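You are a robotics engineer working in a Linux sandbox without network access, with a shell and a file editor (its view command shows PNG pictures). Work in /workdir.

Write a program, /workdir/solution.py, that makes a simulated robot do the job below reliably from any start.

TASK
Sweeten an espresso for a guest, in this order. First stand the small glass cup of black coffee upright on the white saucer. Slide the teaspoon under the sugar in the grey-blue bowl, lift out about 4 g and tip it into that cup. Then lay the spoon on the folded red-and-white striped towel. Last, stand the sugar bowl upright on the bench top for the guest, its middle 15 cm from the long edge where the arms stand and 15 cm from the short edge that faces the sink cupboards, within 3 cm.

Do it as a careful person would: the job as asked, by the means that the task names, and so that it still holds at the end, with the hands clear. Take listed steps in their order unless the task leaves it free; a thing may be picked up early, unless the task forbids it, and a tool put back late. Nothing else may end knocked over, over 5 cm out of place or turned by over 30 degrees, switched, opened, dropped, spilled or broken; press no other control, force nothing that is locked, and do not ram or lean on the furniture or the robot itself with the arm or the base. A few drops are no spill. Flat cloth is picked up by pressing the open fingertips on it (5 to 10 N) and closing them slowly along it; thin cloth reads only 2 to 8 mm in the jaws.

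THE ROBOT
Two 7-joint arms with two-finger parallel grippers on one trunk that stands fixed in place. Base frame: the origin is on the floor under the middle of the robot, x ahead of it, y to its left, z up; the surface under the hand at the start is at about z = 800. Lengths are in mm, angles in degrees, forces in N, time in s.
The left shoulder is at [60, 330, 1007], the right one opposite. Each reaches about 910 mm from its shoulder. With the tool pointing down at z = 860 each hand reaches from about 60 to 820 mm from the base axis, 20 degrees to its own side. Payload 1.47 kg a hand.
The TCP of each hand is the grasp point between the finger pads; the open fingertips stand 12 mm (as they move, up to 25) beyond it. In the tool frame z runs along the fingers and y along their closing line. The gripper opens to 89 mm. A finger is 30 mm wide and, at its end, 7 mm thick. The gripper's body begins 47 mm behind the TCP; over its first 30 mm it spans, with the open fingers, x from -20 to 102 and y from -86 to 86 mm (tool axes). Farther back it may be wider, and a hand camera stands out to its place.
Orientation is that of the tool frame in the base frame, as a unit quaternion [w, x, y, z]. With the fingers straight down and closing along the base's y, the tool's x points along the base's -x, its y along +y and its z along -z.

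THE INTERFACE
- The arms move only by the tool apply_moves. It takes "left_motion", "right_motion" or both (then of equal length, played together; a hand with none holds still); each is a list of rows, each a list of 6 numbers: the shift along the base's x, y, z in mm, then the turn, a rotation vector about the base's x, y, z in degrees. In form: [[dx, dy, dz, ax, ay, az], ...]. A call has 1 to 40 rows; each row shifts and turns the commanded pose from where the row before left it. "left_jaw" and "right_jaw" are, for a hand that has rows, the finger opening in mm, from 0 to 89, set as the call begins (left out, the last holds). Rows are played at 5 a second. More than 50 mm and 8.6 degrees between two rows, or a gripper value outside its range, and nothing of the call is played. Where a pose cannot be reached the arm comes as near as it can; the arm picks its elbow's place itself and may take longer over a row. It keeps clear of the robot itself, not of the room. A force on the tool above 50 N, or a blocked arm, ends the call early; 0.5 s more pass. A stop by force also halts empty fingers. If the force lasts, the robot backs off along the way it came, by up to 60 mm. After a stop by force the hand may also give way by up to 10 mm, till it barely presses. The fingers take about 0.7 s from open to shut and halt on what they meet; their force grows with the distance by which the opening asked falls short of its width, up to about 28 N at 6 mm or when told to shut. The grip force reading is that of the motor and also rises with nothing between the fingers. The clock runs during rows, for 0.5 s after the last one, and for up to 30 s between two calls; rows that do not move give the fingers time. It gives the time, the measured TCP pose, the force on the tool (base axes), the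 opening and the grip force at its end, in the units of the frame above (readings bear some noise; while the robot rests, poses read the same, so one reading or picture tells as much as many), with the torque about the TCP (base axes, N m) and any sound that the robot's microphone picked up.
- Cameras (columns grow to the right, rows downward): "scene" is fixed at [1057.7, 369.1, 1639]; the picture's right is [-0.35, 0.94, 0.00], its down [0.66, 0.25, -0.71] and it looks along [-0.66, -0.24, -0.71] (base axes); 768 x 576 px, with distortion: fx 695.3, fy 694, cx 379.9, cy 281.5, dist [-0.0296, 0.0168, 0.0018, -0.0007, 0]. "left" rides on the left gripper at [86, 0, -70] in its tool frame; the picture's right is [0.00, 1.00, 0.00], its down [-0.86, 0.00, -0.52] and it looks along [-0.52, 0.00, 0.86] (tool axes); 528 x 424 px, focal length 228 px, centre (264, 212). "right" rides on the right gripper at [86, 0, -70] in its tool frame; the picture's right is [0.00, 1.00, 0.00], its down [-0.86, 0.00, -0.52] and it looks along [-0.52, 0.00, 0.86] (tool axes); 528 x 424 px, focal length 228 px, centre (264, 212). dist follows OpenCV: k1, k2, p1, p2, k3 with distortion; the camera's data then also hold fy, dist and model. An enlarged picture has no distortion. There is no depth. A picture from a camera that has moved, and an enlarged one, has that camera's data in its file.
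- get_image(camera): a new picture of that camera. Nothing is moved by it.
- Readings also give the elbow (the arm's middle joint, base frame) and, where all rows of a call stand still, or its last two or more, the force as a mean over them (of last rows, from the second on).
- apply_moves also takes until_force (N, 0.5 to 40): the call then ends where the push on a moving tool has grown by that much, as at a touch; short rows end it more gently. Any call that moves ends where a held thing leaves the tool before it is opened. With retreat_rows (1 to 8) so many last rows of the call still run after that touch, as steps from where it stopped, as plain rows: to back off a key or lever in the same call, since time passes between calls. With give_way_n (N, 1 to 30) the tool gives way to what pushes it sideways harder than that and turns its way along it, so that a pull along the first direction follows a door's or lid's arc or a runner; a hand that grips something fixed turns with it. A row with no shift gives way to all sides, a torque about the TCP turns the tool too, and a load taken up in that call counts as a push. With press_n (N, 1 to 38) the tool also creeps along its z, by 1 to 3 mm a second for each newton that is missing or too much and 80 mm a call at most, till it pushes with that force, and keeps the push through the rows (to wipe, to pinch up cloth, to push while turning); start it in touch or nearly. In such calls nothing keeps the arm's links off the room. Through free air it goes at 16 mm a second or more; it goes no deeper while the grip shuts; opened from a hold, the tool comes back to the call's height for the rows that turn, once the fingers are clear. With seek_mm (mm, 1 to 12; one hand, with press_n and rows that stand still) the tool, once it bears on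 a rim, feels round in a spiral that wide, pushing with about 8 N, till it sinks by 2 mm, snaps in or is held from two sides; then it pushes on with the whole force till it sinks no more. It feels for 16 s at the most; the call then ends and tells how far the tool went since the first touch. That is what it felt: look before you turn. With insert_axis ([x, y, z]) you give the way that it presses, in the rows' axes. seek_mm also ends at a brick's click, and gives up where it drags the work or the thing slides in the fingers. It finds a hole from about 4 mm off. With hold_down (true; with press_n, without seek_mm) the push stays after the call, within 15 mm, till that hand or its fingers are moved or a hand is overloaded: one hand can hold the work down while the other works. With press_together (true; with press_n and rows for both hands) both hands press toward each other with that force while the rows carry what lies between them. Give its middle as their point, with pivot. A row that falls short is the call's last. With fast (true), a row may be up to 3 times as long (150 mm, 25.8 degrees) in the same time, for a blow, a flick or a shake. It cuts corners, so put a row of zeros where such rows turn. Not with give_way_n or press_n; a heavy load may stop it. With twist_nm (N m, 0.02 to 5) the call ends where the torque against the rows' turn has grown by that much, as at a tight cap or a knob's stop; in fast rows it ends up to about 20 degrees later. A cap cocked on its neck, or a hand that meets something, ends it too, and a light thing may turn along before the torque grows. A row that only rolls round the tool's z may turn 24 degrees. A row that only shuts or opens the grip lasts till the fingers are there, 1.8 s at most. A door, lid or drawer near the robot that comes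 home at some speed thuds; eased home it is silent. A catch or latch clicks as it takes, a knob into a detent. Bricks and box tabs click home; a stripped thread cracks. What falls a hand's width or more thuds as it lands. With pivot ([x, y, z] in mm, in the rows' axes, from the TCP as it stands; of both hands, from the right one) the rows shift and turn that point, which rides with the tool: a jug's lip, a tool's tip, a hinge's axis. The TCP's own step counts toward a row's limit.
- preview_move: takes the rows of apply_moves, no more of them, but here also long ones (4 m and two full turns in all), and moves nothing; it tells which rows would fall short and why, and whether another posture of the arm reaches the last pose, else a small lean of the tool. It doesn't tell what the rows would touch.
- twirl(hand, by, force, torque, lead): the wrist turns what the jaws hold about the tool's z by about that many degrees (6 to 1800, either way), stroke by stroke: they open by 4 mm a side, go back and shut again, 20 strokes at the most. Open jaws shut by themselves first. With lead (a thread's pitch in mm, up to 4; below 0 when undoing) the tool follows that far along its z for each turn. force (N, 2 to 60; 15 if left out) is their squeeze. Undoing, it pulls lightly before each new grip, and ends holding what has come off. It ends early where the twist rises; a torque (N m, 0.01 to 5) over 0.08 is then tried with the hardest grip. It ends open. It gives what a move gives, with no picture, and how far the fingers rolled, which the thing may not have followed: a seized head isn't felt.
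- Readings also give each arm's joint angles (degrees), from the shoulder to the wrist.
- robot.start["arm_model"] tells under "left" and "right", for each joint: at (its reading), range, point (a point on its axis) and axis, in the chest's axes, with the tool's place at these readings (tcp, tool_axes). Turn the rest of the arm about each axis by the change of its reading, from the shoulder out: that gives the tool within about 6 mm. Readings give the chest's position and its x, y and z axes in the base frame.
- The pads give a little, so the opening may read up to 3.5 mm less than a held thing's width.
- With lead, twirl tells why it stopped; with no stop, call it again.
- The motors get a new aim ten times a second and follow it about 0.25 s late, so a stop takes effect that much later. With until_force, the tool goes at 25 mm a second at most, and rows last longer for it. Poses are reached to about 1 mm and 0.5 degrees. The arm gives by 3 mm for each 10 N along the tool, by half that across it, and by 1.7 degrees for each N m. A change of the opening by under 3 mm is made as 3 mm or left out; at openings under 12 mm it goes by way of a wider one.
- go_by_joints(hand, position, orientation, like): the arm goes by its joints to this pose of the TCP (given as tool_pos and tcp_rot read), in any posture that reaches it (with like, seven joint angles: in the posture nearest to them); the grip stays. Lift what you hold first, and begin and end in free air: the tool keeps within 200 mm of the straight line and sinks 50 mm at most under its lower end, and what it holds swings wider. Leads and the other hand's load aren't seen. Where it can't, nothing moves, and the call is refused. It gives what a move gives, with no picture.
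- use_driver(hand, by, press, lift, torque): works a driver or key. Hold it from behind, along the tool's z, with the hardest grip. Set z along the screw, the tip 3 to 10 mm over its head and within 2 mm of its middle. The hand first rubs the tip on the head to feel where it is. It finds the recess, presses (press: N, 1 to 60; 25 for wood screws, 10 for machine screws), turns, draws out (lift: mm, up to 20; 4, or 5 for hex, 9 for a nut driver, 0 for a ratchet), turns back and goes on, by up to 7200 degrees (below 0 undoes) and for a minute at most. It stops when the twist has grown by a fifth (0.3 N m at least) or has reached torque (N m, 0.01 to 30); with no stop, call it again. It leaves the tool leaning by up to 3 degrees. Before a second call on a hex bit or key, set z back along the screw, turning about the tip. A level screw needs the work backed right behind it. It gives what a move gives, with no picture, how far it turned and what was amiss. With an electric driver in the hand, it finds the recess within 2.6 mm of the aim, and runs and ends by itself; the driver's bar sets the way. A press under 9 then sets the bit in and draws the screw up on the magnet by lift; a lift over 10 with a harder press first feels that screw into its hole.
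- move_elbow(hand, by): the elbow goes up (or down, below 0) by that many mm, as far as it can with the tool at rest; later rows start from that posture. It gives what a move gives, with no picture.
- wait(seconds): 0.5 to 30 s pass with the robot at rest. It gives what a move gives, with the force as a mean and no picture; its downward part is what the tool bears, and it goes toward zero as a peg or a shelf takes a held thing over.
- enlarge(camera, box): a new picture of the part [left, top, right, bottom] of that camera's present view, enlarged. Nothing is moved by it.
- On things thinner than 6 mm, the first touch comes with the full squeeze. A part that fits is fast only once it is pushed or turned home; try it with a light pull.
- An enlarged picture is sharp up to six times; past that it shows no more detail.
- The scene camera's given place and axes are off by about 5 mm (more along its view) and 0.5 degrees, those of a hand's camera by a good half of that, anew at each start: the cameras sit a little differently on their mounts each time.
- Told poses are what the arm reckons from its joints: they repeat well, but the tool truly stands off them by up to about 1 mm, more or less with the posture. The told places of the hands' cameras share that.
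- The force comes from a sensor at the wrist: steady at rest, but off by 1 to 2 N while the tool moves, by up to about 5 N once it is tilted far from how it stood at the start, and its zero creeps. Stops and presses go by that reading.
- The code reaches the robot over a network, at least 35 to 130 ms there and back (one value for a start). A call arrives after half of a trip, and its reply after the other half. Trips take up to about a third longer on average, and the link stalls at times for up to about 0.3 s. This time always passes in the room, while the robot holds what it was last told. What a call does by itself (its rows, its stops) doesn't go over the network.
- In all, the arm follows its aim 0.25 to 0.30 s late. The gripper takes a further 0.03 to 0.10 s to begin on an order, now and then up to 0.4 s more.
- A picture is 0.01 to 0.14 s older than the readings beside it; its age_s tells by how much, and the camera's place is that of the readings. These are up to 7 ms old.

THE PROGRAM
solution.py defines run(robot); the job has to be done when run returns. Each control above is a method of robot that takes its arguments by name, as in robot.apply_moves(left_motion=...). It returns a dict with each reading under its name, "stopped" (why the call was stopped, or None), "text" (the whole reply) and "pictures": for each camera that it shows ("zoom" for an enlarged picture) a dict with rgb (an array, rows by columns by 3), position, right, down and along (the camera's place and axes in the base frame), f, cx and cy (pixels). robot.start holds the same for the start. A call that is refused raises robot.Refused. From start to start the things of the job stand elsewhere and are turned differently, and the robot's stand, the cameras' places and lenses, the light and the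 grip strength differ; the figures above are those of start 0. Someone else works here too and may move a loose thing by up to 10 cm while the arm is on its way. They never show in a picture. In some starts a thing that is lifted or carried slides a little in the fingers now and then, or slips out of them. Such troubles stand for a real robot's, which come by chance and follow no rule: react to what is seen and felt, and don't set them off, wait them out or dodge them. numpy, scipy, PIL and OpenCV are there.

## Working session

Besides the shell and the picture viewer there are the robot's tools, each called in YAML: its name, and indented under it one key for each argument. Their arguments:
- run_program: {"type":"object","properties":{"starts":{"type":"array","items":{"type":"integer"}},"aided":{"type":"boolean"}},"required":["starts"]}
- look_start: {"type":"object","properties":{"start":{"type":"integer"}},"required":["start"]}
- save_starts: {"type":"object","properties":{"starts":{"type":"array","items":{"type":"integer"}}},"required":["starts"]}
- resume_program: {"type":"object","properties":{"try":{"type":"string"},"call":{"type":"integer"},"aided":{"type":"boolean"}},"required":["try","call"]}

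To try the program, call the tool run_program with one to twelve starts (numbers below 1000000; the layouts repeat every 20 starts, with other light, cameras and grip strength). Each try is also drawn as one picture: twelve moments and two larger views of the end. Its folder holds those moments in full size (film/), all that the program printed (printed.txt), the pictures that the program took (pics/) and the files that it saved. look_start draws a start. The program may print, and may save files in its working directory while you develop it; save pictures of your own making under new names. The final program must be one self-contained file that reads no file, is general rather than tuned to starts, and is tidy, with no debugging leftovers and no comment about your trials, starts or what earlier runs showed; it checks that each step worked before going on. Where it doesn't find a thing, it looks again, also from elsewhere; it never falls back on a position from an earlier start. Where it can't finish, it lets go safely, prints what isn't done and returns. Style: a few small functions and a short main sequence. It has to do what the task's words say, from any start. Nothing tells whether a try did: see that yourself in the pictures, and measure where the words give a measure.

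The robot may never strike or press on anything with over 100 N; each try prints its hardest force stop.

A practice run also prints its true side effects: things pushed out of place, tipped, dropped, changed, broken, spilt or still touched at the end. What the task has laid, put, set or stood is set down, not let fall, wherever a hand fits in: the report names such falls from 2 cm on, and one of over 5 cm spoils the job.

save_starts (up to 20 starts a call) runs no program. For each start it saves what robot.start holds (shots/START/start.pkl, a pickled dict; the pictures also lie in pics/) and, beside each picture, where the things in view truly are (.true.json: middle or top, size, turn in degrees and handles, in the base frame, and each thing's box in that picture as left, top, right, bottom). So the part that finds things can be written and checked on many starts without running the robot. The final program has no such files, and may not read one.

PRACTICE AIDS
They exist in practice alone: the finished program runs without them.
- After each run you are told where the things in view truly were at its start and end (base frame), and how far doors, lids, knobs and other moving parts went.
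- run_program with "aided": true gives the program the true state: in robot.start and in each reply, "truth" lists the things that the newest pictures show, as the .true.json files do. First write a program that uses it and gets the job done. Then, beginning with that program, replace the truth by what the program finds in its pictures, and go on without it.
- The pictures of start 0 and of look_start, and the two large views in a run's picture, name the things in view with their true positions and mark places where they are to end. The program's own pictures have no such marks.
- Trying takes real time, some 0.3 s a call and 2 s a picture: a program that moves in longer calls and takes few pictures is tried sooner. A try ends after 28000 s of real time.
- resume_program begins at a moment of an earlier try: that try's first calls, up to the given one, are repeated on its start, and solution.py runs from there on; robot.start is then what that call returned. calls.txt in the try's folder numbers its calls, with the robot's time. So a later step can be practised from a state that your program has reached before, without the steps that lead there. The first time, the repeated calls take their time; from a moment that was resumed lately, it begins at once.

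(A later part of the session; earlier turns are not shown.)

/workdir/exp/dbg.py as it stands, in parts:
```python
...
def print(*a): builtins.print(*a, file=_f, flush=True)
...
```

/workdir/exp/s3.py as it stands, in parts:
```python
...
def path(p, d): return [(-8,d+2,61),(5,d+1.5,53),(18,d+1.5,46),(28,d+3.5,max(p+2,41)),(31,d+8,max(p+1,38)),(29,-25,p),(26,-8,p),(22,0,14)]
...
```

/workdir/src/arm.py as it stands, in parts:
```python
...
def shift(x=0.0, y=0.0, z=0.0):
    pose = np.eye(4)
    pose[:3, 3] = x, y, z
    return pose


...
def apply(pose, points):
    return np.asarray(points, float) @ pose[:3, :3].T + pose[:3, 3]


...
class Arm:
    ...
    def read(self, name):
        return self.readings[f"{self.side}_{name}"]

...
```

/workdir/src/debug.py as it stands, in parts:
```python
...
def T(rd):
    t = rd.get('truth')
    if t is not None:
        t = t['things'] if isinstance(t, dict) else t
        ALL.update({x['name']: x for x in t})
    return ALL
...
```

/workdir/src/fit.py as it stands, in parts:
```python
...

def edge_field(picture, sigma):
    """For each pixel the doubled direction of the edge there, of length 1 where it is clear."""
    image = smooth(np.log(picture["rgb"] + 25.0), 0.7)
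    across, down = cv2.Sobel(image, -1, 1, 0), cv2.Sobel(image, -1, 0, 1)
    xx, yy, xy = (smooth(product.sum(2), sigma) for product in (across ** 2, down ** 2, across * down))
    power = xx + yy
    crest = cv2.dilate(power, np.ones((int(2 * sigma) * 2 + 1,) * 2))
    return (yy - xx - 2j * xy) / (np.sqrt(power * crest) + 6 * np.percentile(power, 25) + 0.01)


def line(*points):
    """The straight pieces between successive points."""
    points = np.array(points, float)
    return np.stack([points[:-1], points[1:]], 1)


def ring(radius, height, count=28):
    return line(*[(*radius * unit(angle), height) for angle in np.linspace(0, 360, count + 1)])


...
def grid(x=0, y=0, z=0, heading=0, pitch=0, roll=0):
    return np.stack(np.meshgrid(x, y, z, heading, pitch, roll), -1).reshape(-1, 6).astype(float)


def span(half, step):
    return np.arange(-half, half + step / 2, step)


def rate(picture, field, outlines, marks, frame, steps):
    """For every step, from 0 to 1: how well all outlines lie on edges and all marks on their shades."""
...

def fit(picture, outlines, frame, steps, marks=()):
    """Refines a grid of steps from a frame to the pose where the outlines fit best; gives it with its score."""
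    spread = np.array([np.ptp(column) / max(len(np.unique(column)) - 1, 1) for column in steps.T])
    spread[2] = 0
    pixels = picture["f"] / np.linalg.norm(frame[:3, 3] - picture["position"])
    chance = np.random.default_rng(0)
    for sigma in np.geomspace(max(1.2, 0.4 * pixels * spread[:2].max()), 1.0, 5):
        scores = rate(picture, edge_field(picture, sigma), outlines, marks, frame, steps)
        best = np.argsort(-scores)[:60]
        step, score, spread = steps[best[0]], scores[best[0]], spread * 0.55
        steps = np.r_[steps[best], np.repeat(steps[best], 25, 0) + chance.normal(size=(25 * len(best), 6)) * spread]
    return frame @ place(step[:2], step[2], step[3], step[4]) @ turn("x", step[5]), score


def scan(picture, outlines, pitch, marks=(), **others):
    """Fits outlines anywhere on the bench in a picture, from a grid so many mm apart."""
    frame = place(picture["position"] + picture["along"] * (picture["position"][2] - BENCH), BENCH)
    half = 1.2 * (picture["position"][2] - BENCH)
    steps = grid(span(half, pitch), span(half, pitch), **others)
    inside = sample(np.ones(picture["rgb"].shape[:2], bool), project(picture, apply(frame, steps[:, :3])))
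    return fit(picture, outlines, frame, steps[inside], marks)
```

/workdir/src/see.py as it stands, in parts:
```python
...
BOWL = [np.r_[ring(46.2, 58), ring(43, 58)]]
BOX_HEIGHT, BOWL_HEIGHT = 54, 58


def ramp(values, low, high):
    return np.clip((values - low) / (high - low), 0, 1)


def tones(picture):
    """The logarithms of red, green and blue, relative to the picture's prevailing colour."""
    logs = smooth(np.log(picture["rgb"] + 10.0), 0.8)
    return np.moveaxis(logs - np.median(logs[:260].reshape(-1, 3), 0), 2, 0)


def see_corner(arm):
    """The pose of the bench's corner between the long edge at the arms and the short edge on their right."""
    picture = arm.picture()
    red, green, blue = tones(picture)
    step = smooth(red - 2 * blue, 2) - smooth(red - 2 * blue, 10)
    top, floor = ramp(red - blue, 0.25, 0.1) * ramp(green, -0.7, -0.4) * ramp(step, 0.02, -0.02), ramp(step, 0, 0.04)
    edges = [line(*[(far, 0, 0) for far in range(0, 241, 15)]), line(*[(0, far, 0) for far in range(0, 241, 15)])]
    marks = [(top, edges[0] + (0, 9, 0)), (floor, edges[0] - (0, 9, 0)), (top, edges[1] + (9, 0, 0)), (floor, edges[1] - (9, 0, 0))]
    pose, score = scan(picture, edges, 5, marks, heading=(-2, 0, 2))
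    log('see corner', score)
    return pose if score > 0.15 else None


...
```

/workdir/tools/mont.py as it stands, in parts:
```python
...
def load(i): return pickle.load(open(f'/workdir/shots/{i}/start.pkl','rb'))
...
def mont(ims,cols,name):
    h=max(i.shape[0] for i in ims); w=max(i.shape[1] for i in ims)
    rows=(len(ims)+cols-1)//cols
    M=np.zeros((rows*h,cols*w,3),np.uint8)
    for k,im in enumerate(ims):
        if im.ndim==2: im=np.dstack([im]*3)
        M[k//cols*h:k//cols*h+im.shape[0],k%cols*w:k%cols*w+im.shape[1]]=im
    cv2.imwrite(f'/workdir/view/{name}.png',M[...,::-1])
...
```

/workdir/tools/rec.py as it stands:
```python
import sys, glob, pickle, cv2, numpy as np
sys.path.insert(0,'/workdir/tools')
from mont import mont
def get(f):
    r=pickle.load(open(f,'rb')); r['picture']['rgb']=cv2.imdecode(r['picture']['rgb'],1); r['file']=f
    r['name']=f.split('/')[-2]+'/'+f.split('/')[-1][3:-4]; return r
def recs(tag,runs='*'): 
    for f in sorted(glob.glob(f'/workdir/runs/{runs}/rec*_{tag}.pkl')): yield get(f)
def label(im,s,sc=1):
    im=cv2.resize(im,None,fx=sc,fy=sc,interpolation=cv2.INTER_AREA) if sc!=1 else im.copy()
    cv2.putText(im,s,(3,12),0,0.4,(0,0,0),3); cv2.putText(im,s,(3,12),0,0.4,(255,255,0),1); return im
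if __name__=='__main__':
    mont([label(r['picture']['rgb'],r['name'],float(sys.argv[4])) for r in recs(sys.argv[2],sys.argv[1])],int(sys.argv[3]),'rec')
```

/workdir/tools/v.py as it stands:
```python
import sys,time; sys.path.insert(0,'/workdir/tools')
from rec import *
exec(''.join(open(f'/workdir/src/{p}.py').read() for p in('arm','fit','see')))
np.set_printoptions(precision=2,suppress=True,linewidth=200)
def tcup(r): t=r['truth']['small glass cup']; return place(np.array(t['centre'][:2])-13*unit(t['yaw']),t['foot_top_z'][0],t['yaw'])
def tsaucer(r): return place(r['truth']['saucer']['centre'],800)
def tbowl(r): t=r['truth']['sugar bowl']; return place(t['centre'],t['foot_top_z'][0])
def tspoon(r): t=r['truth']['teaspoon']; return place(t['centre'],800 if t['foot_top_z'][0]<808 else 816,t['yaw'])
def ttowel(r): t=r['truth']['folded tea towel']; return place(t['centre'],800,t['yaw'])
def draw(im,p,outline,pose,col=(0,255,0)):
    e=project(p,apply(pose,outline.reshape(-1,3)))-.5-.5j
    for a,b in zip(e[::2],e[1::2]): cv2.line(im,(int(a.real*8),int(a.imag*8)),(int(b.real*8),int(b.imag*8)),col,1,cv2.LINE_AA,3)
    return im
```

```bash
cd /workdir && cat exp/t2.py exp/t4.py tools/mont.py tools/count.py src/benchpour.py; ls runs; ls runs/020_start124; ls shots | head -50; python - <<'E'
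import glob,collections
c=collections.Counter(f.split('_')[-1] for f in glob.glob('runs/*/rec*.pkl')); print(c)
E
```

```text
exec(open('/workdir/tools/v.py').read())
def rep(name,rows):
    A=np.array([x[1:] for x in rows]); print(name,len(rows),'err',np.percentile(A[:,0],[50,90,100]),'score',np.percentile(A[:,1],[0,10,50]), A[:,2:].size and np.percentile(np.abs(A[:,2:]),[50,90,100],axis=0).T)
    for x in sorted(rows,key=lambda x:-x[1])[:3]+sorted(rows,key=lambda x:x[2])[:3]: print('   ',x[0],np.array(x[1:]))
def err(a,b): return np.linalg.norm(a[:2,3]-b[:2,3])
log=lambda *a:None
class A:
    def __init__(s,r): s.r=r
    def picture(s): return s.r['picture']
    def close_up(s,*a): return s.r['picture']
if __name__=='__main__':
    t=time.time(); rows=[]
    for r in recs('corner'):
        sc=[]; log=lambda *a:sc.append(a[1]); p=see_corner(A(r)); T=place(np.array(r['truth']['sugar box']['centre'][:2])+(30,-230),800)
        rows.append((r['name'],err(p@shift(150,150),T) if p is not None else 999,sc[0]))
    rep('corner',rows); print(time.time()-t)
    rows=[]
    for r in recs('cup'):
        p=r['picture']; pose,s=scan(p,CUP,3,coffee(p)); rows.append((r['name'],err(pose,tcup(r)),s))
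    rep('cup',rows); print(time.time()-t)
    rows=[]
    for r in recs('saucer'):
        p=r['picture']; pose,s=scan(p,SAUCER,3,[(ramp(tones(p)[2], -0.3, 0.2), ring(55, 12, 12))]); rows.append((r['name'],err(pose,tsaucer(r)),s))
    rep('saucer',rows); print(time.time()-t)
    rows=[]
    for r in recs('cupZ'):
        T=tcup(r)
        if r['truth']['small glass cup']['tilt']>3 or r['holding']=='cup' or T[2,3]>810: continue
        sc=[]; log=lambda *a:sc.append(a[1:]); p=see_cup(A(r),place(T[:2,3]+(7,-9),T[2,3]))
        rows.append((r['name'],err(p,T) if p is not None else 999,sc[0][0],wrap(bearing(p[:2,0])-bearing(T[:2,0])) if p is not None else 0,sc[0][1]))
    rep('cupZ',rows); print([(x[0],round(x[3]),round(x[4],2)) for x in rows if abs(x[3])>8]); print(time.time()-t)
    rows=[]
    for r in recs('saucerZ'):
        T=tsaucer(r); sc=[]; log=lambda *a:sc.append(a[1:]); p=see_saucer(A(r),T[:2,3]+(7,-9))
        rows.append((r['name'],np.linalg.norm(p-T[:2,3]) if p is not None else 999,sc[0][0]))
    rep('saucerZ',rows); print(time.time()-t)
exec(open('/workdir/exp/t2.py').read().split("if __name__")[0])
t=time.time(); rows=[]
for r in recs('corner'):
    sc=[]; log=lambda *a:sc.append(a[1]); p=see_corner(A(r)); T=place(np.array(r['truth']['sugar box']['centre'][:2])+(30,-230),800)
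    rows.append((r['name'],err(p@shift(150,150),T) if p is not None else 999,sc[0]))
rep('corner',rows); print(time.time()-t)
rows=[]
for r in recs('cup'):
    if r['name'][-7:]!='004_cup': continue
    p=r['picture']; pose,s=scan(p,CUP,3,cup_marks(p)); rows.append((r['name'],err(pose,tcup(r)),s))
rep('cup',rows); print(time.time()-t)
rows=[]
for r in list(recs('bowl'))[::2]:
    p=r['picture']; pose,s=scan(p,BOWL,3,bowl_marks(p),z=(0,54)); rows.append((r['name'],err(pose,tbowl(r)),s,pose[2,3]-tbowl(r)[2,3]))
rep('bowl',rows); print(time.time()-t)
rows=[]
for r in list(recs('bowlZ'))[::2]:
    T=tbowl(r);p=r['picture']; pose,s=fit(p,BOWL,T@shift(7,-9),grid(span(24,1.5),span(24,1.5))); rows.append((r['name'],err(pose,T),s))
rep('bowlZ',rows); print(time.time()-t)
rows=[]
for r in list(recs('towel')):
    pose,s=towel_fit(r['picture']); rows.append((r['name'],err(pose,ttowel(r)),s))
rep('towel',rows); print(time.time()-t)
rows=[]
for r in list(recs('spoon'))[::2]:
    T=tspoon(r);p=r['picture']; pose,s=scan(p,[HANDLE[::2],SCOOP[::2]],5,spoon_marks(p),heading=range(0,360,10)); rows.append((r['name'],err(pose,T),s,wrap(bearing(pose[:2,0])-bearing(T[:2,0]))))
rep('spoon',rows); print(time.time()-t)
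rows=[]
for r in list(recs('spoonZ'))[::3]:
    T=tspoon(r);p=r['picture']; pose,s=fit(p,[HANDLE,SCOOP],T@place((5,-4),0,6),grid(span(15,2.5),span(15,2.5),heading=span(15,3))); rows.append((r['name'],err(pose,T),s,wrap(bearing(pose[:2,0])-bearing(T[:2,0]))))
rep('spoonZ',rows); print(time.time()-t)
import pickle, numpy as np, cv2, json, sys
def load(i): return pickle.load(open(f'/workdir/shots/{i}/start.pkl','rb'))
def truth(i):
    T={}
    for c in ('scene','right','left'):
        for t in json.load(open(f'/workdir/shots/{i}/pics/000_{c}.true.json'))['things']:
            T.setdefault(t['name'],t)
    return T
def mont(ims,cols,name):
    h=max(i.shape[0] for i in ims); w=max(i.shape[1] for i in ims)
    rows=(len(ims)+cols-1)//cols
    M=np.zeros((rows*h,cols*w,3),np.uint8)
    for k,im in enumerate(ims):
        if im.ndim==2: im=np.dstack([im]*3)
        M[k//cols*h:k//cols*h+im.shape[0],k%cols*w:k%cols*w+im.shape[1]]=im
    cv2.imwrite(f'/workdir/view/{name}.png',M[...,::-1])
if __name__=='__main__':
    for b in range(0,20,4):
        mont([load(i)['pictures']['scene']['rgb'] for i in range(b,b+4)],2,f'scene{b}')
    for i in range(20):
        T=truth(i); s=load(i)
        print(i,s['left_tool_pos'],s['right_tool_pos'],s['left_tcp_rot'],s['right_tcp_rot'],s['pictures']['scene']['position'], s['chest position'])
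        for n in ['small glass cup','saucer','teaspoon','sugar bowl','folded tea towel','sugar box','coffee bench front']:
            t=T.get(n)
            if t: print('   ',n,t.get('centre',t.get('top')),t['size'],t['yaw'],t.get('foot_top_z'),t.get('handles',''))
import sys, cv2, numpy as np
def count(f):
    im=cv2.imread(f).astype(np.float32); g=im[...,0]
    bg=cv2.medianBlur(im[...,0].astype(np.uint8),91).astype(np.float32)
    m=((g/bg>1.15)).astype(np.uint8)
    red=cv2.dilate((im[...,2]>1.9*im[...,1]).astype(np.uint8),np.ones((91,91))); m[red>0]=0
    m=cv2.morphologyEx(m,cv2.MORPH_CLOSE,np.ones((2,2)))
    n,l,st,c=cv2.connectedComponentsWithStats(m); a=st[1:,4]; a=a[(a>12)&(a<6000)]
    one=np.median(a); return len(a),one,np.maximum(np.round(a/one),1).sum(), round(a.sum()/one)
if __name__=='__main__':
    for f in sys.argv[1:]: print(f,count(f))

_seat = seat_cup
def seat_cup(job):
    _seat(job)
_run = run
def run(robot):
    global ORIGIN
    T(robot.start); ORIGIN = None
    _run(robot)
_see_cup = see_cup
def see_cup(arm, near=None):
    global ORIGIN
    c = _see_cup(arm, near)
    if ORIGIN is None and c is not None: ORIGIN = c[:2, 3].copy()
    return c
def pour(job):
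    arm = job.left
    mouth = place(job.cup, BENCH + 82, arm.outward(job.cup, 344))
    arm.move(spoon_at(job, mouth, 14, 65, 0), speed=70, spin=15)
    check_spoon(job); see_cup(arm, place(job.cup, BENCH + 6))
    o = ORIGIN + (-10, 0); h = arm.outward(o, 344)
    to = lambda x, y, z, p: spoon_at(job, place(o + (x, y), BENCH, h), 0, z, p)
    arm.move(to(0, -70, 140, 0), to(0, -70, 70, 25), to(0, -70, 32, 36), speed=80, spin=20)
    arm.move(to(0, 70, 32, 48), to(-25, 70, 32, 50), to(-25, -70, 32, 62), to(-25, -20, 32, 80), speed=60, spin=15)
    arm.rise(120)
    look_from(arm, o - (135, 0), 22, 0, 1120)
    for y in (-50, 50): record(arm, 'count', arm.close_up(np.r_[o + (-12, y), BENCH], 62), o=o, y=y)
    see_sugar_left(arm, job.spoon)
    arm.move(spoon_at(job, mouth, 0, 65, 30))
_scoop = scoop
def scoop(job, rim, p):
    p = np.random.default_rng(int(job.left.readings['t'] * 10)).uniform(34, 41); log('lift pitch', p); _scoop(job, rim, p)
002_start0
003_start3
004_start16
005_start16
006_start1
006_start6
006_start8
007_start6
007_start8
008_start13
008_start5
008_start6
008_start8
009_start6
009_start8
010_start9
011_start9
012_start9
013_start9
014_start9
015_start9
016_start9
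017_start100
017_start101
017_start102
017_start103
017_start104
017_start105
018_start100
019_start100
020_start121
020_start122
020_start124
020_start125
020_start131
020_start134
calls.txt
film
film.png
log.txt
pics
printed.txt
rec001_corner.pkl
rec002_saucer.pkl
rec003_saucerZ.pkl
rec004_cup.pkl
rec005_cupZ.pkl
rec006_cupZ.pkl
rec007_cupZ.pkl
rec008_cupZ.pkl
rec009_saucerZ.pkl
rec010_cupZ.pkl
rec011_saucerZ.pkl
rec012_bowl.pkl
rec013_bowlZ.pkl
rec014_spoon.pkl
rec015_spoonZ.pkl
rec016_spoonZ.pkl
rec017_spoonZ.pkl
rec018_spoonZ.pkl
rec019_held.pkl
rec020_bowlZ.pkl
rec021_grams.pkl
rec022_held.pkl
rec023_cupZ.pkl
rec024_left.pkl
rec025_towel.pkl
rec026_held.pkl
rec027_towel.pkl
rec028_spoonZ.pkl
rec029_towel.pkl
rec030_bowl.pkl
rec031_bowlZ.pkl
rec032_bowlZ.pkl
rec033_bowlZ.pkl
rec034_bowlZ.pkl
rec035_bowlZ.pkl
solution.py
0
1
10
11
12
13
14
15
16
17
18
19
2
3
4
5
6
7
8
9
Counter({'cupZ.pkl': 113, 'spoonZ.pkl': 102, 'bowlZ.pkl': 48, 'saucerZ.pkl': 45, 'bowl.pkl': 26, 'spoon.pkl': 23, 'cup.pkl': 17, 'saucer.pkl': 17, 'held.pkl': 16, 'towel.pkl': 14, 'corner.pkl': 13, 'grams.pkl': 6, 'left.pkl': 5, 'count.pkl': 2})
```

```bash
cd /workdir && cat > exp/c1.py <<'E'
exec(open('/workdir/tools/v.py').read())
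from mont import load
FING=np.array([(-15,44.5,-25),(-15,44.5,12),(15,44.5,12),(15,51.5,12),(15,51.5,-25)])
ims=[]
for i in (0,3,7):
    s=load(i)
    for side in ('left','right'):
        p=s['pictures'][side]; w,x,y,z=s[side+'_tcp_rot']; T=shift(*s[side+'_tool_pos']); T[:3,:3]=Rotation.from_quat([x,y,z,w]).as_matrix()
        im=p['rgb'].copy()
        for m in (1,-1): draw(im,p,line(*FING*(1,m,1)),T)
        ims.append(im)
mont(ims,3,'a')
E
python exp/c1.py
```

```text
(no output)
```

View /workdir/view/a.png

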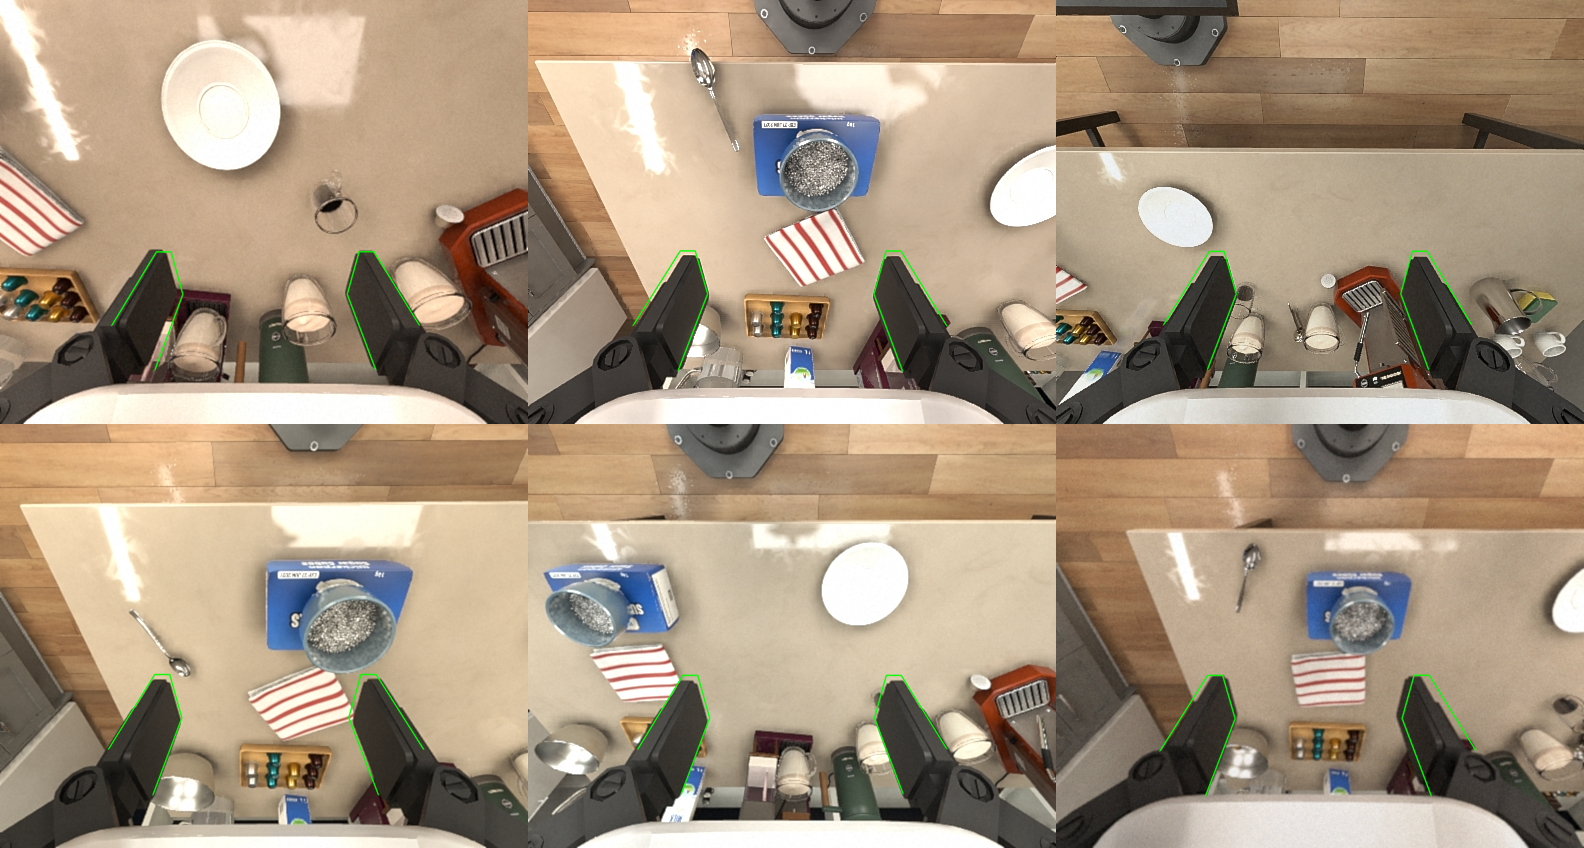

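```bash
cd /workdir && cat > exp/c2.py <<'E'
exec(open('/workdir/tools/v.py').read())
from mont import load
def pose_of(s,side):
    w,x,y,z=s[side+'_tcp_rot']; T=shift(*s[side+'_tool_pos']); T[:3,:3]=Rotation.from_quat([x,y,z,w]).as_matrix(); return T
def seg(a,b,n): return line(*np.linspace(a,b,n+1))
one=np.r_[seg((-15,44.5,-20),(-15,44.5,9),6),seg((-12,44.5,12),(11,44.5,12),6),seg((15,45.5,11),(15,50,11),2),seg((15,52,6),(15,53,-15),5)]
FING=[one,one*(1,-1,1)]
def cal(p,T):
    dark=ramp(tones(p)[1],-0.3,-0.7)
    pose,s=fit(p,FING,T,grid(span(8,1),span(8,1),span(8,1)),[(dark,np.concatenate(FING)*(0.8,1.0,1)-(0,0,3))])
    return pose,s
if __name__=='__main__':
    ims=[];rows=[]
    for i in range(20):
        s=load(i)
        for side in ('left','right'):
            p=s['pictures'][side]; T=pose_of(s,side); pose,sc=cal(p,T); d=(np.linalg.inv(T)@pose)[:3,3]; rows.append((*d,sc))
            if i in(0,3,7):
                k=4; q=dict(p,f=p['f']*k,cx=p['cx']*k,cy=p['cy']*k); im=cv2.resize(p['rgb'],None,fx=k,fy=k,interpolation=cv2.INTER_CUBIC)
                for o in FING: draw(im,q,o,pose)
                ims.append(np.c_[im[960:1440,400:780].transpose(0,2,1),im[960:1440,1330:1710].transpose(0,2,1)].transpose(0,2,1))
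    mont(ims,2,'a'); rows=np.array(rows); print(rows.T); print(rows.mean(0),rows.std(0))
E
sed -i 's/^    spread\[2\] = 0$/    spread[spread > 30] = 0/' src/fit.py; python exp/c2.py
```

```text
[[ 2.24 -3.39 -0.2   0.01 -0.3   1.23 -2.68  0.23  1.28  0.95  5.    1.8   0.87  1.58 -0.59 -4.74  6.36 -1.7  -0.63  2.02  0.36 -4.51  3.57  1.21  0.83  5.74 -1.72  4.08  3.09 -4.5   0.31  0.51
   1.16 -4.13  3.38  0.65  1.86  1.48  1.04  1.98]
 [-2.15  0.09  6.82  0.19 -0.48 -2.15  0.1   0.69  0.85 -1.31 -1.55  0.66  4.64 -4.66 -0.08 -1.15  0.43 -1.36 -2.95  0.38 -1.93 -2.67 -2.2  -2.12 -0.23 -2.11 -0.6  -3.4   0.79 -3.19 -1.89  0.03
   1.76  0.41  2.52 -3.55  1.52  0.36 -1.88  0.85]
 [-0.71  1.32 -4.42 -3.22  2.26 -6.42  0.5  -2.97 -2.88 -2.6  -8.1  -3.68 -0.82 -0.75 -2.12  5.7  -2.43 -4.17  4.49 -8.76 -0.31  2.07 -2.62 -4.05 -3.04 -7.13  1.41 -3.8  -3.13 -1.3  -5.62 -0.23
  -3.06  4.27 -6.36 -1.93 -7.02 -5.1  -5.45  0.47]
 [ 0.87  0.87  0.78  0.86  0.86  0.86  0.8   0.88  0.83  0.81  0.79  0.85  0.86  0.8   0.79  0.84  0.85  0.86  0.8   0.88  0.8   0.85  0.83  0.88  0.82  0.77  0.83  0.84  0.77  0.83  0.86  0.88
   0.86  0.88  0.78  0.89  0.78  0.8   0.8   0.81]]
[ 0.64 -0.51 -2.29  0.83] [2.61 2.16 3.37 0.04]
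```

View /workdir/view/a.png

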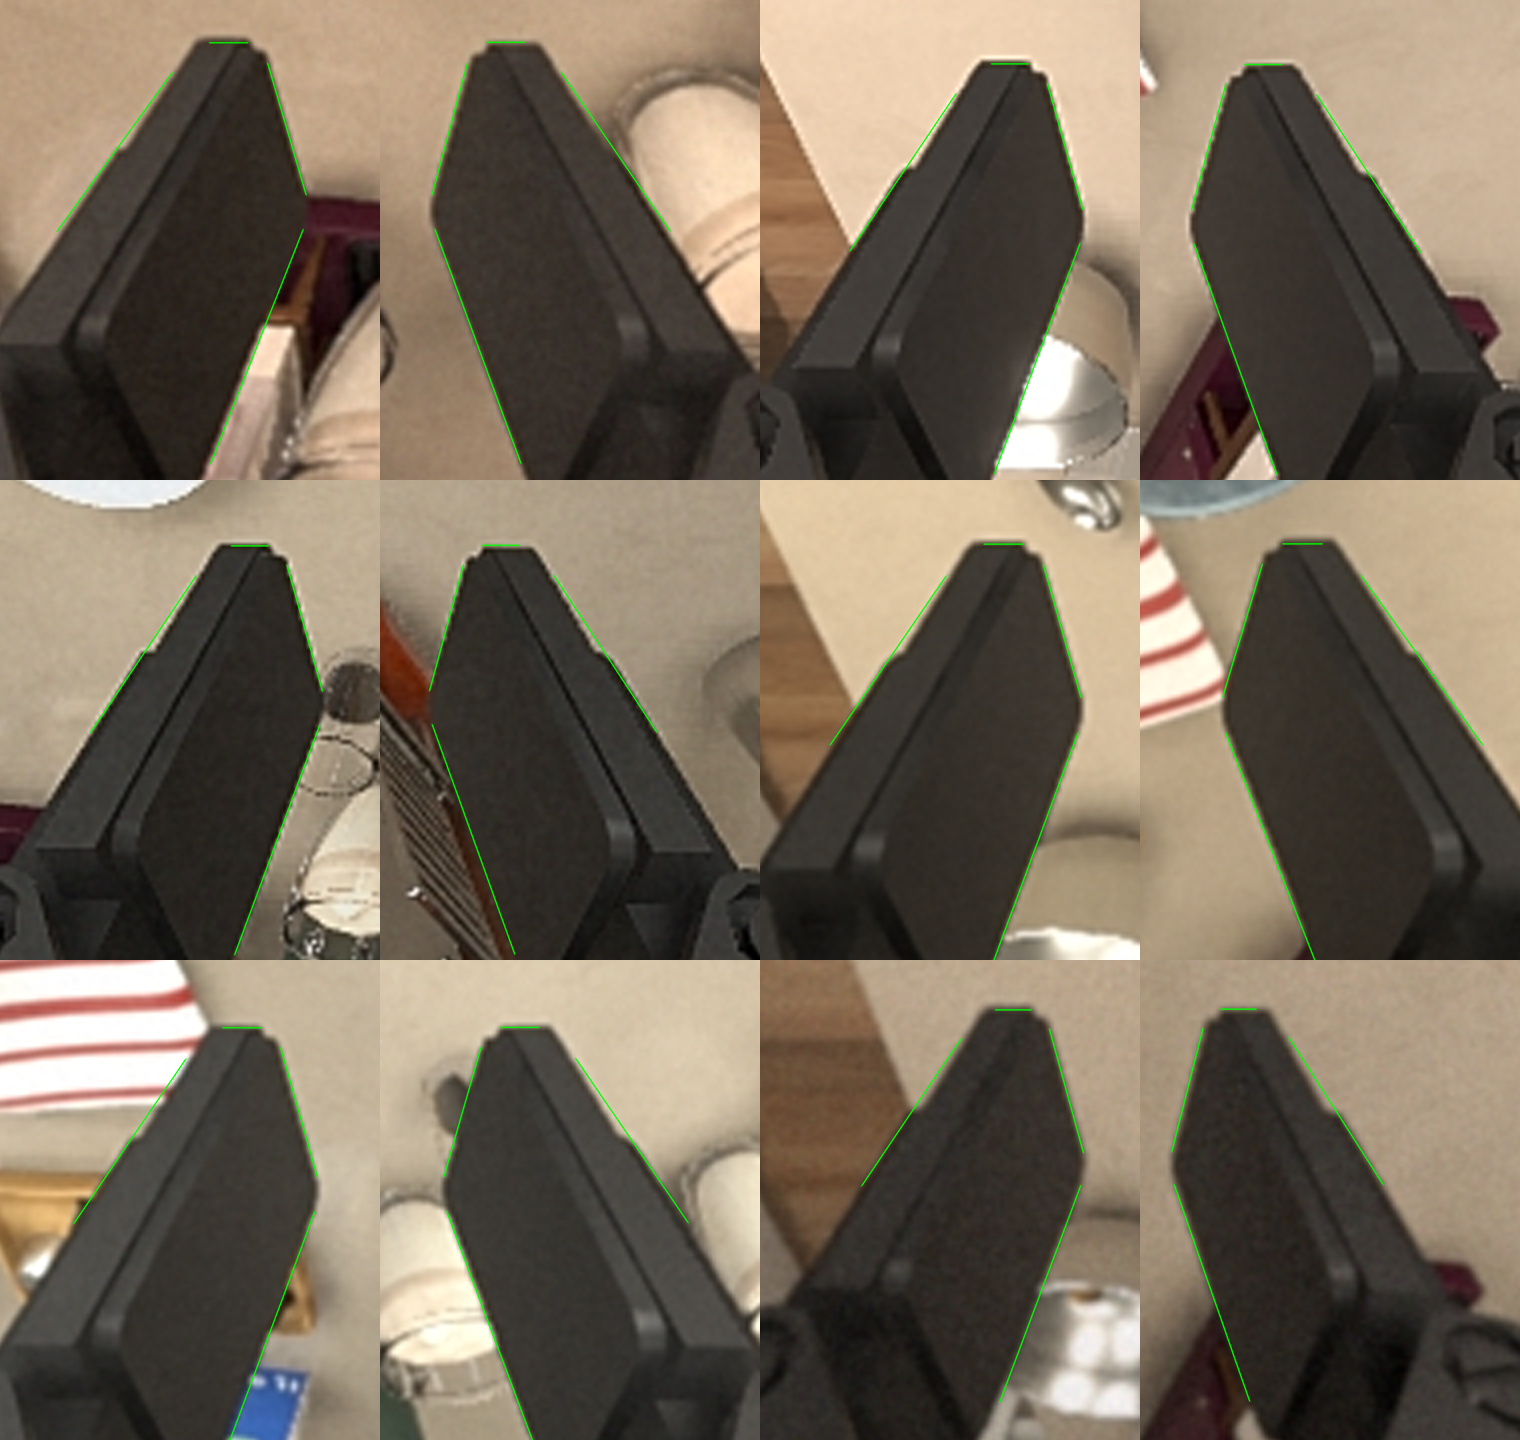

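```bash
cd /workdir && cat > exp/c3.py <<'E'
exec(open('/workdir/exp/c2.py').read().split("if __name__")[0])
one=np.r_[seg((-15,44.5,-20),(-15,44.5,8),6),seg((-12,44.5,12),(11,44.5,12),6),seg((15,46.5,12),(15,50.5,12),3),seg((15,51.5,10),(15,51.5,-2),3)]
FING=[one,one*(1,-1,1)]
D=[]
for run in ['016_start9']+[os.path.basename(d) for d in sorted(glob.glob('runs/017*')+glob.glob('runs/020*'))]:
    off={}
    for tag in('corner','saucer'):
        for r in recs(tag,run):
            if r['side'] in off or r['width']<88: continue
            pose,sc=cal(r['picture'],r['pose']); off[r['side']]=(np.linalg.inv(r['pose'])@pose)[:3,3]
    for tag,tf,O,h in(('bowlZ',tbowl,BOWL,58),('cupZ',tcup,CUP[:1],75)):
        for r in recs(tag,run):
            T=tf(r); p=r['picture']; name={'bowlZ':'sugar bowl','cupZ':'small glass cup'}[tag]
            if r['truth'][name]['tilt']>2 or r['holding'] in('cup','sugar bowl') or r['side'] not in off: continue
            dist=np.linalg.norm(apply(T,(0,0,h))-p['position'])
            if dist>175: continue
            pose,s=fit(p,O,T,grid(span(12,1.5),span(12,1.5),span(12,1.5)))
            e=r['pose'][:3,:3].T@(pose[:3,3]-T[:3,3])
            D.append((tag=='bowlZ',dist,s,*off[r['side']],*e)); print(r['name'],r['side'],np.array(D[-1][1:]))
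D=np.array(D)
for k in(0,1):
    d=D[(D[:,0]==k)&(D[:,2]>0.4)]; print(k,len(d),'raw',d[:,6:].mean(0),d[:,6:].std(0),'corr',(d[:,6:]-d[:,3:6]).mean(0),(d[:,6:]-d[:,3:6]).std(0))
E
sed -i '1a import os' exp/c3.py; python exp/c3.py | tail -45
```

```text
016_start9/034_bowlZ right [143.26   0.52   4.31  -0.48  -9.29   4.52   0.95  -9.48]
016_start9/035_bowlZ right [117.72   0.45   4.31  -0.48  -9.29   4.05   1.14  -8.43]
016_start9/007_cupZ left [147.94   0.92  -1.67  -2.36   2.79  -7.37  -2.46   9.88]
016_start9/008_cupZ left [94.06  0.89 -1.67 -2.36  2.79 -0.81 -2.36  1.83]
017_start100/007_cupZ left [148.59   0.92   2.61   1.79  -1.98  -2.32   0.54   4.7 ]
017_start100/008_cupZ left [94.43  0.87  2.61  1.79 -1.98 -0.75  0.1   1.6 ]
017_start101/007_cupZ left [148.1    0.94   1.65   0.73  -4.18  -2.79  -0.03   3.72]
017_start101/008_cupZ left [94.2   0.9   1.65  0.73 -4.18 -1.75  0.03  0.76]
017_start102/007_cupZ left [147.61   0.95  -0.94   1.96   1.19  -6.17  -0.6    9.05]
017_start102/008_cupZ left [94.59  0.9  -0.94  1.96  1.19  0.71 -0.31  0.55]
017_start103/007_cupZ left [148.47   0.96   0.98  -2.98  -2.66  -5.32  -3.3    4.76]
017_start103/008_cupZ left [95.06  0.93  0.98 -2.98 -2.66  1.4  -3.04 -2.44]
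017_start104/007_cupZ left [147.49   0.91   0.8   -0.46  -0.94   2.31   0.56  -1.96]
017_start104/008_cupZ left [94.44  0.9   0.8  -0.46 -0.94  2.17  1.14 -1.05]
017_start105/007_cupZ left [147.88   0.94   1.12   0.55  -0.93  -3.98   1.76   7.22]
017_start105/008_cupZ left [94.57  0.89  1.12  0.55 -0.93 -1.84  1.7   4.45]
020_start121/007_cupZ left [142.22   0.9   -0.1   -0.3   -1.37  -5.13   0.11   5.94]
020_start121/008_cupZ left [94.57  0.9  -0.1  -0.3  -1.37 -3.1   0.01  3.15]
020_start122/007_cupZ left [142.76   0.94   1.12   0.41   2.04  -4.42   0.51   9.79]
020_start122/008_cupZ left [94.9   0.91  1.12  0.41  2.04  1.64  0.51  1.88]
020_start124/033_bowlZ right [144.34   0.48   0.75   0.09  -2.06   0.95   1.95  -2.26]
020_start124/034_bowlZ right [117.66   0.49   0.75   0.09  -2.06   0.83   1.85  -1.7 ]
020_start124/007_cupZ left [143.74   0.89  -2.21   0.69  -3.03  -5.36  -0.17   3.95]
020_start124/008_cupZ left [94.53  0.86 -2.21  0.69 -3.03 -4.95 -0.69  2.1 ]
020_start125/046_bowlZ right [144.4    0.51   0.71  -1.69  -4.69   4.21   0.02  -4.72]
020_start125/047_bowlZ right [117.34   0.49   0.71  -1.69  -4.69   3.92  -0.66  -3.71]
020_start125/007_cupZ left [142.69   0.91   2.42   1.87  -2.54  -3.78   2.32   4.43]
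020_start125/008_cupZ left [94.12  0.89  2.42  1.87 -2.54  2.54  2.61 -3.62]
020_start131/007_cupZ left [142.54   0.92   1.78   0.56   0.25  -3.13   1.15   7.53]
020_start131/008_cupZ left [94.83  0.87  1.78  0.56  0.25  0.03  0.71  2.46]
020_start134/033_bowlZ right [143.24   0.51  -0.81   1.45  -3.74  -0.33   1.38  -3.67]
020_start134/034_bowlZ right [116.29   0.47  -0.81   1.45  -3.74  -0.96   1.41  -3.06]
020_start134/007_cupZ left [143.63   0.9    1.27   0.33  -4.92   3.88   0.99  -4.82]
020_start134/008_cupZ left [94.57  0.92  1.27  0.33 -4.92  3.85  1.02 -4.08]
0 26 raw [-1.71  0.11  2.76] [3.2  1.48 4.06] corr [-2.39 -0.1   4.01] [2.93 1.04 3.44]
1 8 raw [ 2.15  1.01 -4.63] [2.11 0.84 2.66] corr [0.91 1.16 0.31] [1.43 0.74 0.44]
```

```bash
cd /workdir && python - <<'E'
import re
s=open('src/fit.py').read()
s=s.replace('''def line(*points):
    """The straight pieces between successive points."""
    points = np.array(points, float)
    return np.stack([points[:-1], points[1:]], 1)
''','''def line(*points):
    """The straight pieces between successive points."""
    points = np.array(points, float)
    return np.stack([points[:-1], points[1:]], 1)


def edge(start, end, count):
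    return line(*np.linspace(start, end, count + 1))
''')
s=s.replace('def edge_field(picture, sigma):','def edge_field(picture, sigma, faint):').replace('+ 6 * np.percentile(power, 25) + 0.01)','+ 6 * np.percentile(power, 25) + faint)')
s=s.replace('def fit(picture, outlines, frame, steps, marks=()):','def fit(picture, outlines, frame, steps, marks=(), faint=0.01):').replace('edge_field(picture, sigma), outlines','edge_field(picture, sigma, faint), outlines')
s=s.replace('def scan(picture, outlines, pitch, marks=(), **others):','def scan(picture, outlines, pitch, marks=(), faint=0.01, **others):').replace('steps[inside], marks)','steps[inside], marks, faint)')
open('src/fit.py','w').write(s)
s=open('src/see.py').read()
s=s.replace('BOX_HEIGHT, BOWL_HEIGHT = 54, 58\n','''BOX_HEIGHT, BOWL_HEIGHT = 54, 58
FINGER = np.r_[edge((-15, 44.5, -20), (-15, 44.5, 8), 6), edge((-12, 44.5, 12), (11, 44.5, 12), 6),
               edge((15, 46.5, 12), (15, 50.5, 12), 3), edge((15, 51.5, 10), (15, 51.5, -2), 3)]
''')
s=s.replace('def see_corner(arm):','''def see_fingers(arm):
    """How far the open fingers seem shifted, which tells how the camera sits on its mount."""
    picture, fingers = arm.picture(), [FINGER, FINGER * (1, -1, 1)]
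    marks = [(ramp(tones(picture)[1], -0.3, -0.7), np.concatenate(fingers) * (0.8, 1, 1) - (0, 0, 3))]
    pose, score = fit(picture, fingers, arm.pose, grid(span(9, 1.5), span(9, 1.5), span(9, 1.5)), marks)
    log('see fingers', score)
    return apply(np.linalg.inv(arm.pose), pose[:3, 3]) if score > 0.5 else np.zeros(3)


def see_corner(arm):''')
open('src/see.py','w').write(s)
E
cat > exp/c4.py <<'E'
exec(open('/workdir/tools/v.py').read())
from mont import load
log=lambda *a:None
class S:
    def __init__(a,s,side):
        w,x,y,z=s[side+'_tcp_rot']; T=shift(*s[side+'_tool_pos']); T[:3,:3]=Rotation.from_quat([x,y,z,w]).as_matrix(); a.pose=T; a.picture=lambda:s['pictures'][side]
t=time.time();R=np.array([see_fingers(S(load(i),side)) for i in range(20) for side in('left','right')]); print(R.mean(0),R.std(0),time.time()-t)
E
python exp/c4.py
```

```text
[ 0.79 -0.51 -2.69] [2.7  2.19 3.32] 6.89814567565918
```

```bash
cd /workdir && grep -n "FINGER" src/see.py && sed -i 's/edge((15, 51.5, 10), (15, 51.5, -2), 3)\]$/edge((15, 51.5, 10), (15, 51.5, -2), 3)] + (0.7, 0, -2.5)/' src/see.py && python exp/c4.py && cat >> tools/v.py <<'E'
import os,pickle
log=lambda *a:None
class A:
    def __init__(s,r): s.r=r; s.pose=r['pose']; s.side=r['side']
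    def picture(s): return s.r['picture']
    def close_up(s,*a): return s.r['picture']
_raw=recs
def offsets(run):
    f=f'/workdir/runs/{run}/off.pkl'
    if not os.path.exists(f):
        off={}
        for tag in('corner','saucer'):
            for r in _raw(tag,run):
                if r['side'] not in off and r['width']>88: off[r['side']]=np.zeros(3) if r.get('calibrated') else see_fingers(A(r))
        pickle.dump(off,open(f,'wb'))
    return pickle.load(open(f,'rb'))
def recs(tag,runs='*'):
    for r in _raw(tag,runs):
        o=offsets(r['name'].split('/')[0]).get(r['side'])
        if r.get('calibrated'): yield r
        elif o is not None:
            r['picture']['position']=np.array(r['picture']['position'])-r['pose'][:3,:3]@o; yield r
def rep(name,rows):
    A=np.array([x[1:] for x in rows]); print(name,len(rows),'err',np.percentile(A[:,0],[50,90,100]),'score',np.percentile(A[:,1],[0,10,50]), A[:,2:].size and np.percentile(np.abs(A[:,2:]),[50,90,100],axis=0).T.round(2).tolist())
    for x in sorted(rows,key=lambda x:-x[1])[:3]+sorted(rows,key=lambda x:x[2])[:3]: print('   ',x[0],np.array(x[1:]))
def err(a,b): return np.linalg.norm(a[:2,3]-b[:2,3])
E
cat > exp/b1.py <<'E'
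exec(open('/workdir/tools/v.py').read())
R=[r for r in recs('bowlZ') if r['truth']['sugar bowl']['tilt']<2]
ims=[]; prof=[]
for r in R:
    T=tbowl(r); p=r['picture']; f=edge_field(p,1.0,0.01)
    prof.append([rate(p,f,[ring(rad,58,60)],(),T,grid())[0] for rad in np.arange(40,50,.5)])
print(np.c_[np.arange(40,50,.5),np.mean(prof,0)].T)
for r in R[::4][:12]:
    im=r['picture']['rgb'].copy(); draw(im,r['picture'],BOWL[0],tbowl(r)); ims.append(label(im,r['name'],0.75))
mont(ims,4,'a')
E
python exp/b1.py
```

```text
15:FINGER = np.r_[edge((-15, 44.5, -20), (-15, 44.5, 8), 6), edge((-12, 44.5, 12), (11, 44.5, 12), 6),
31:    picture, fingers = arm.picture(), [FINGER, FINGER * (1, -1, 1)]
[ 0.08 -0.53 -0.16] [2.7  2.18 3.34] 7.795116662979126
[[40.   40.5  41.   41.5  42.   42.5  43.   43.5  44.   44.5  45.   45.5  46.   46.5  47.   47.5  48.   48.5  49.   49.5 ]
 [ 0.04  0.06  0.08  0.13  0.17  0.21  0.26  0.33  0.39  0.43  0.44  0.48  0.5   0.49  0.44  0.39  0.35  0.3   0.24  0.19]]
```

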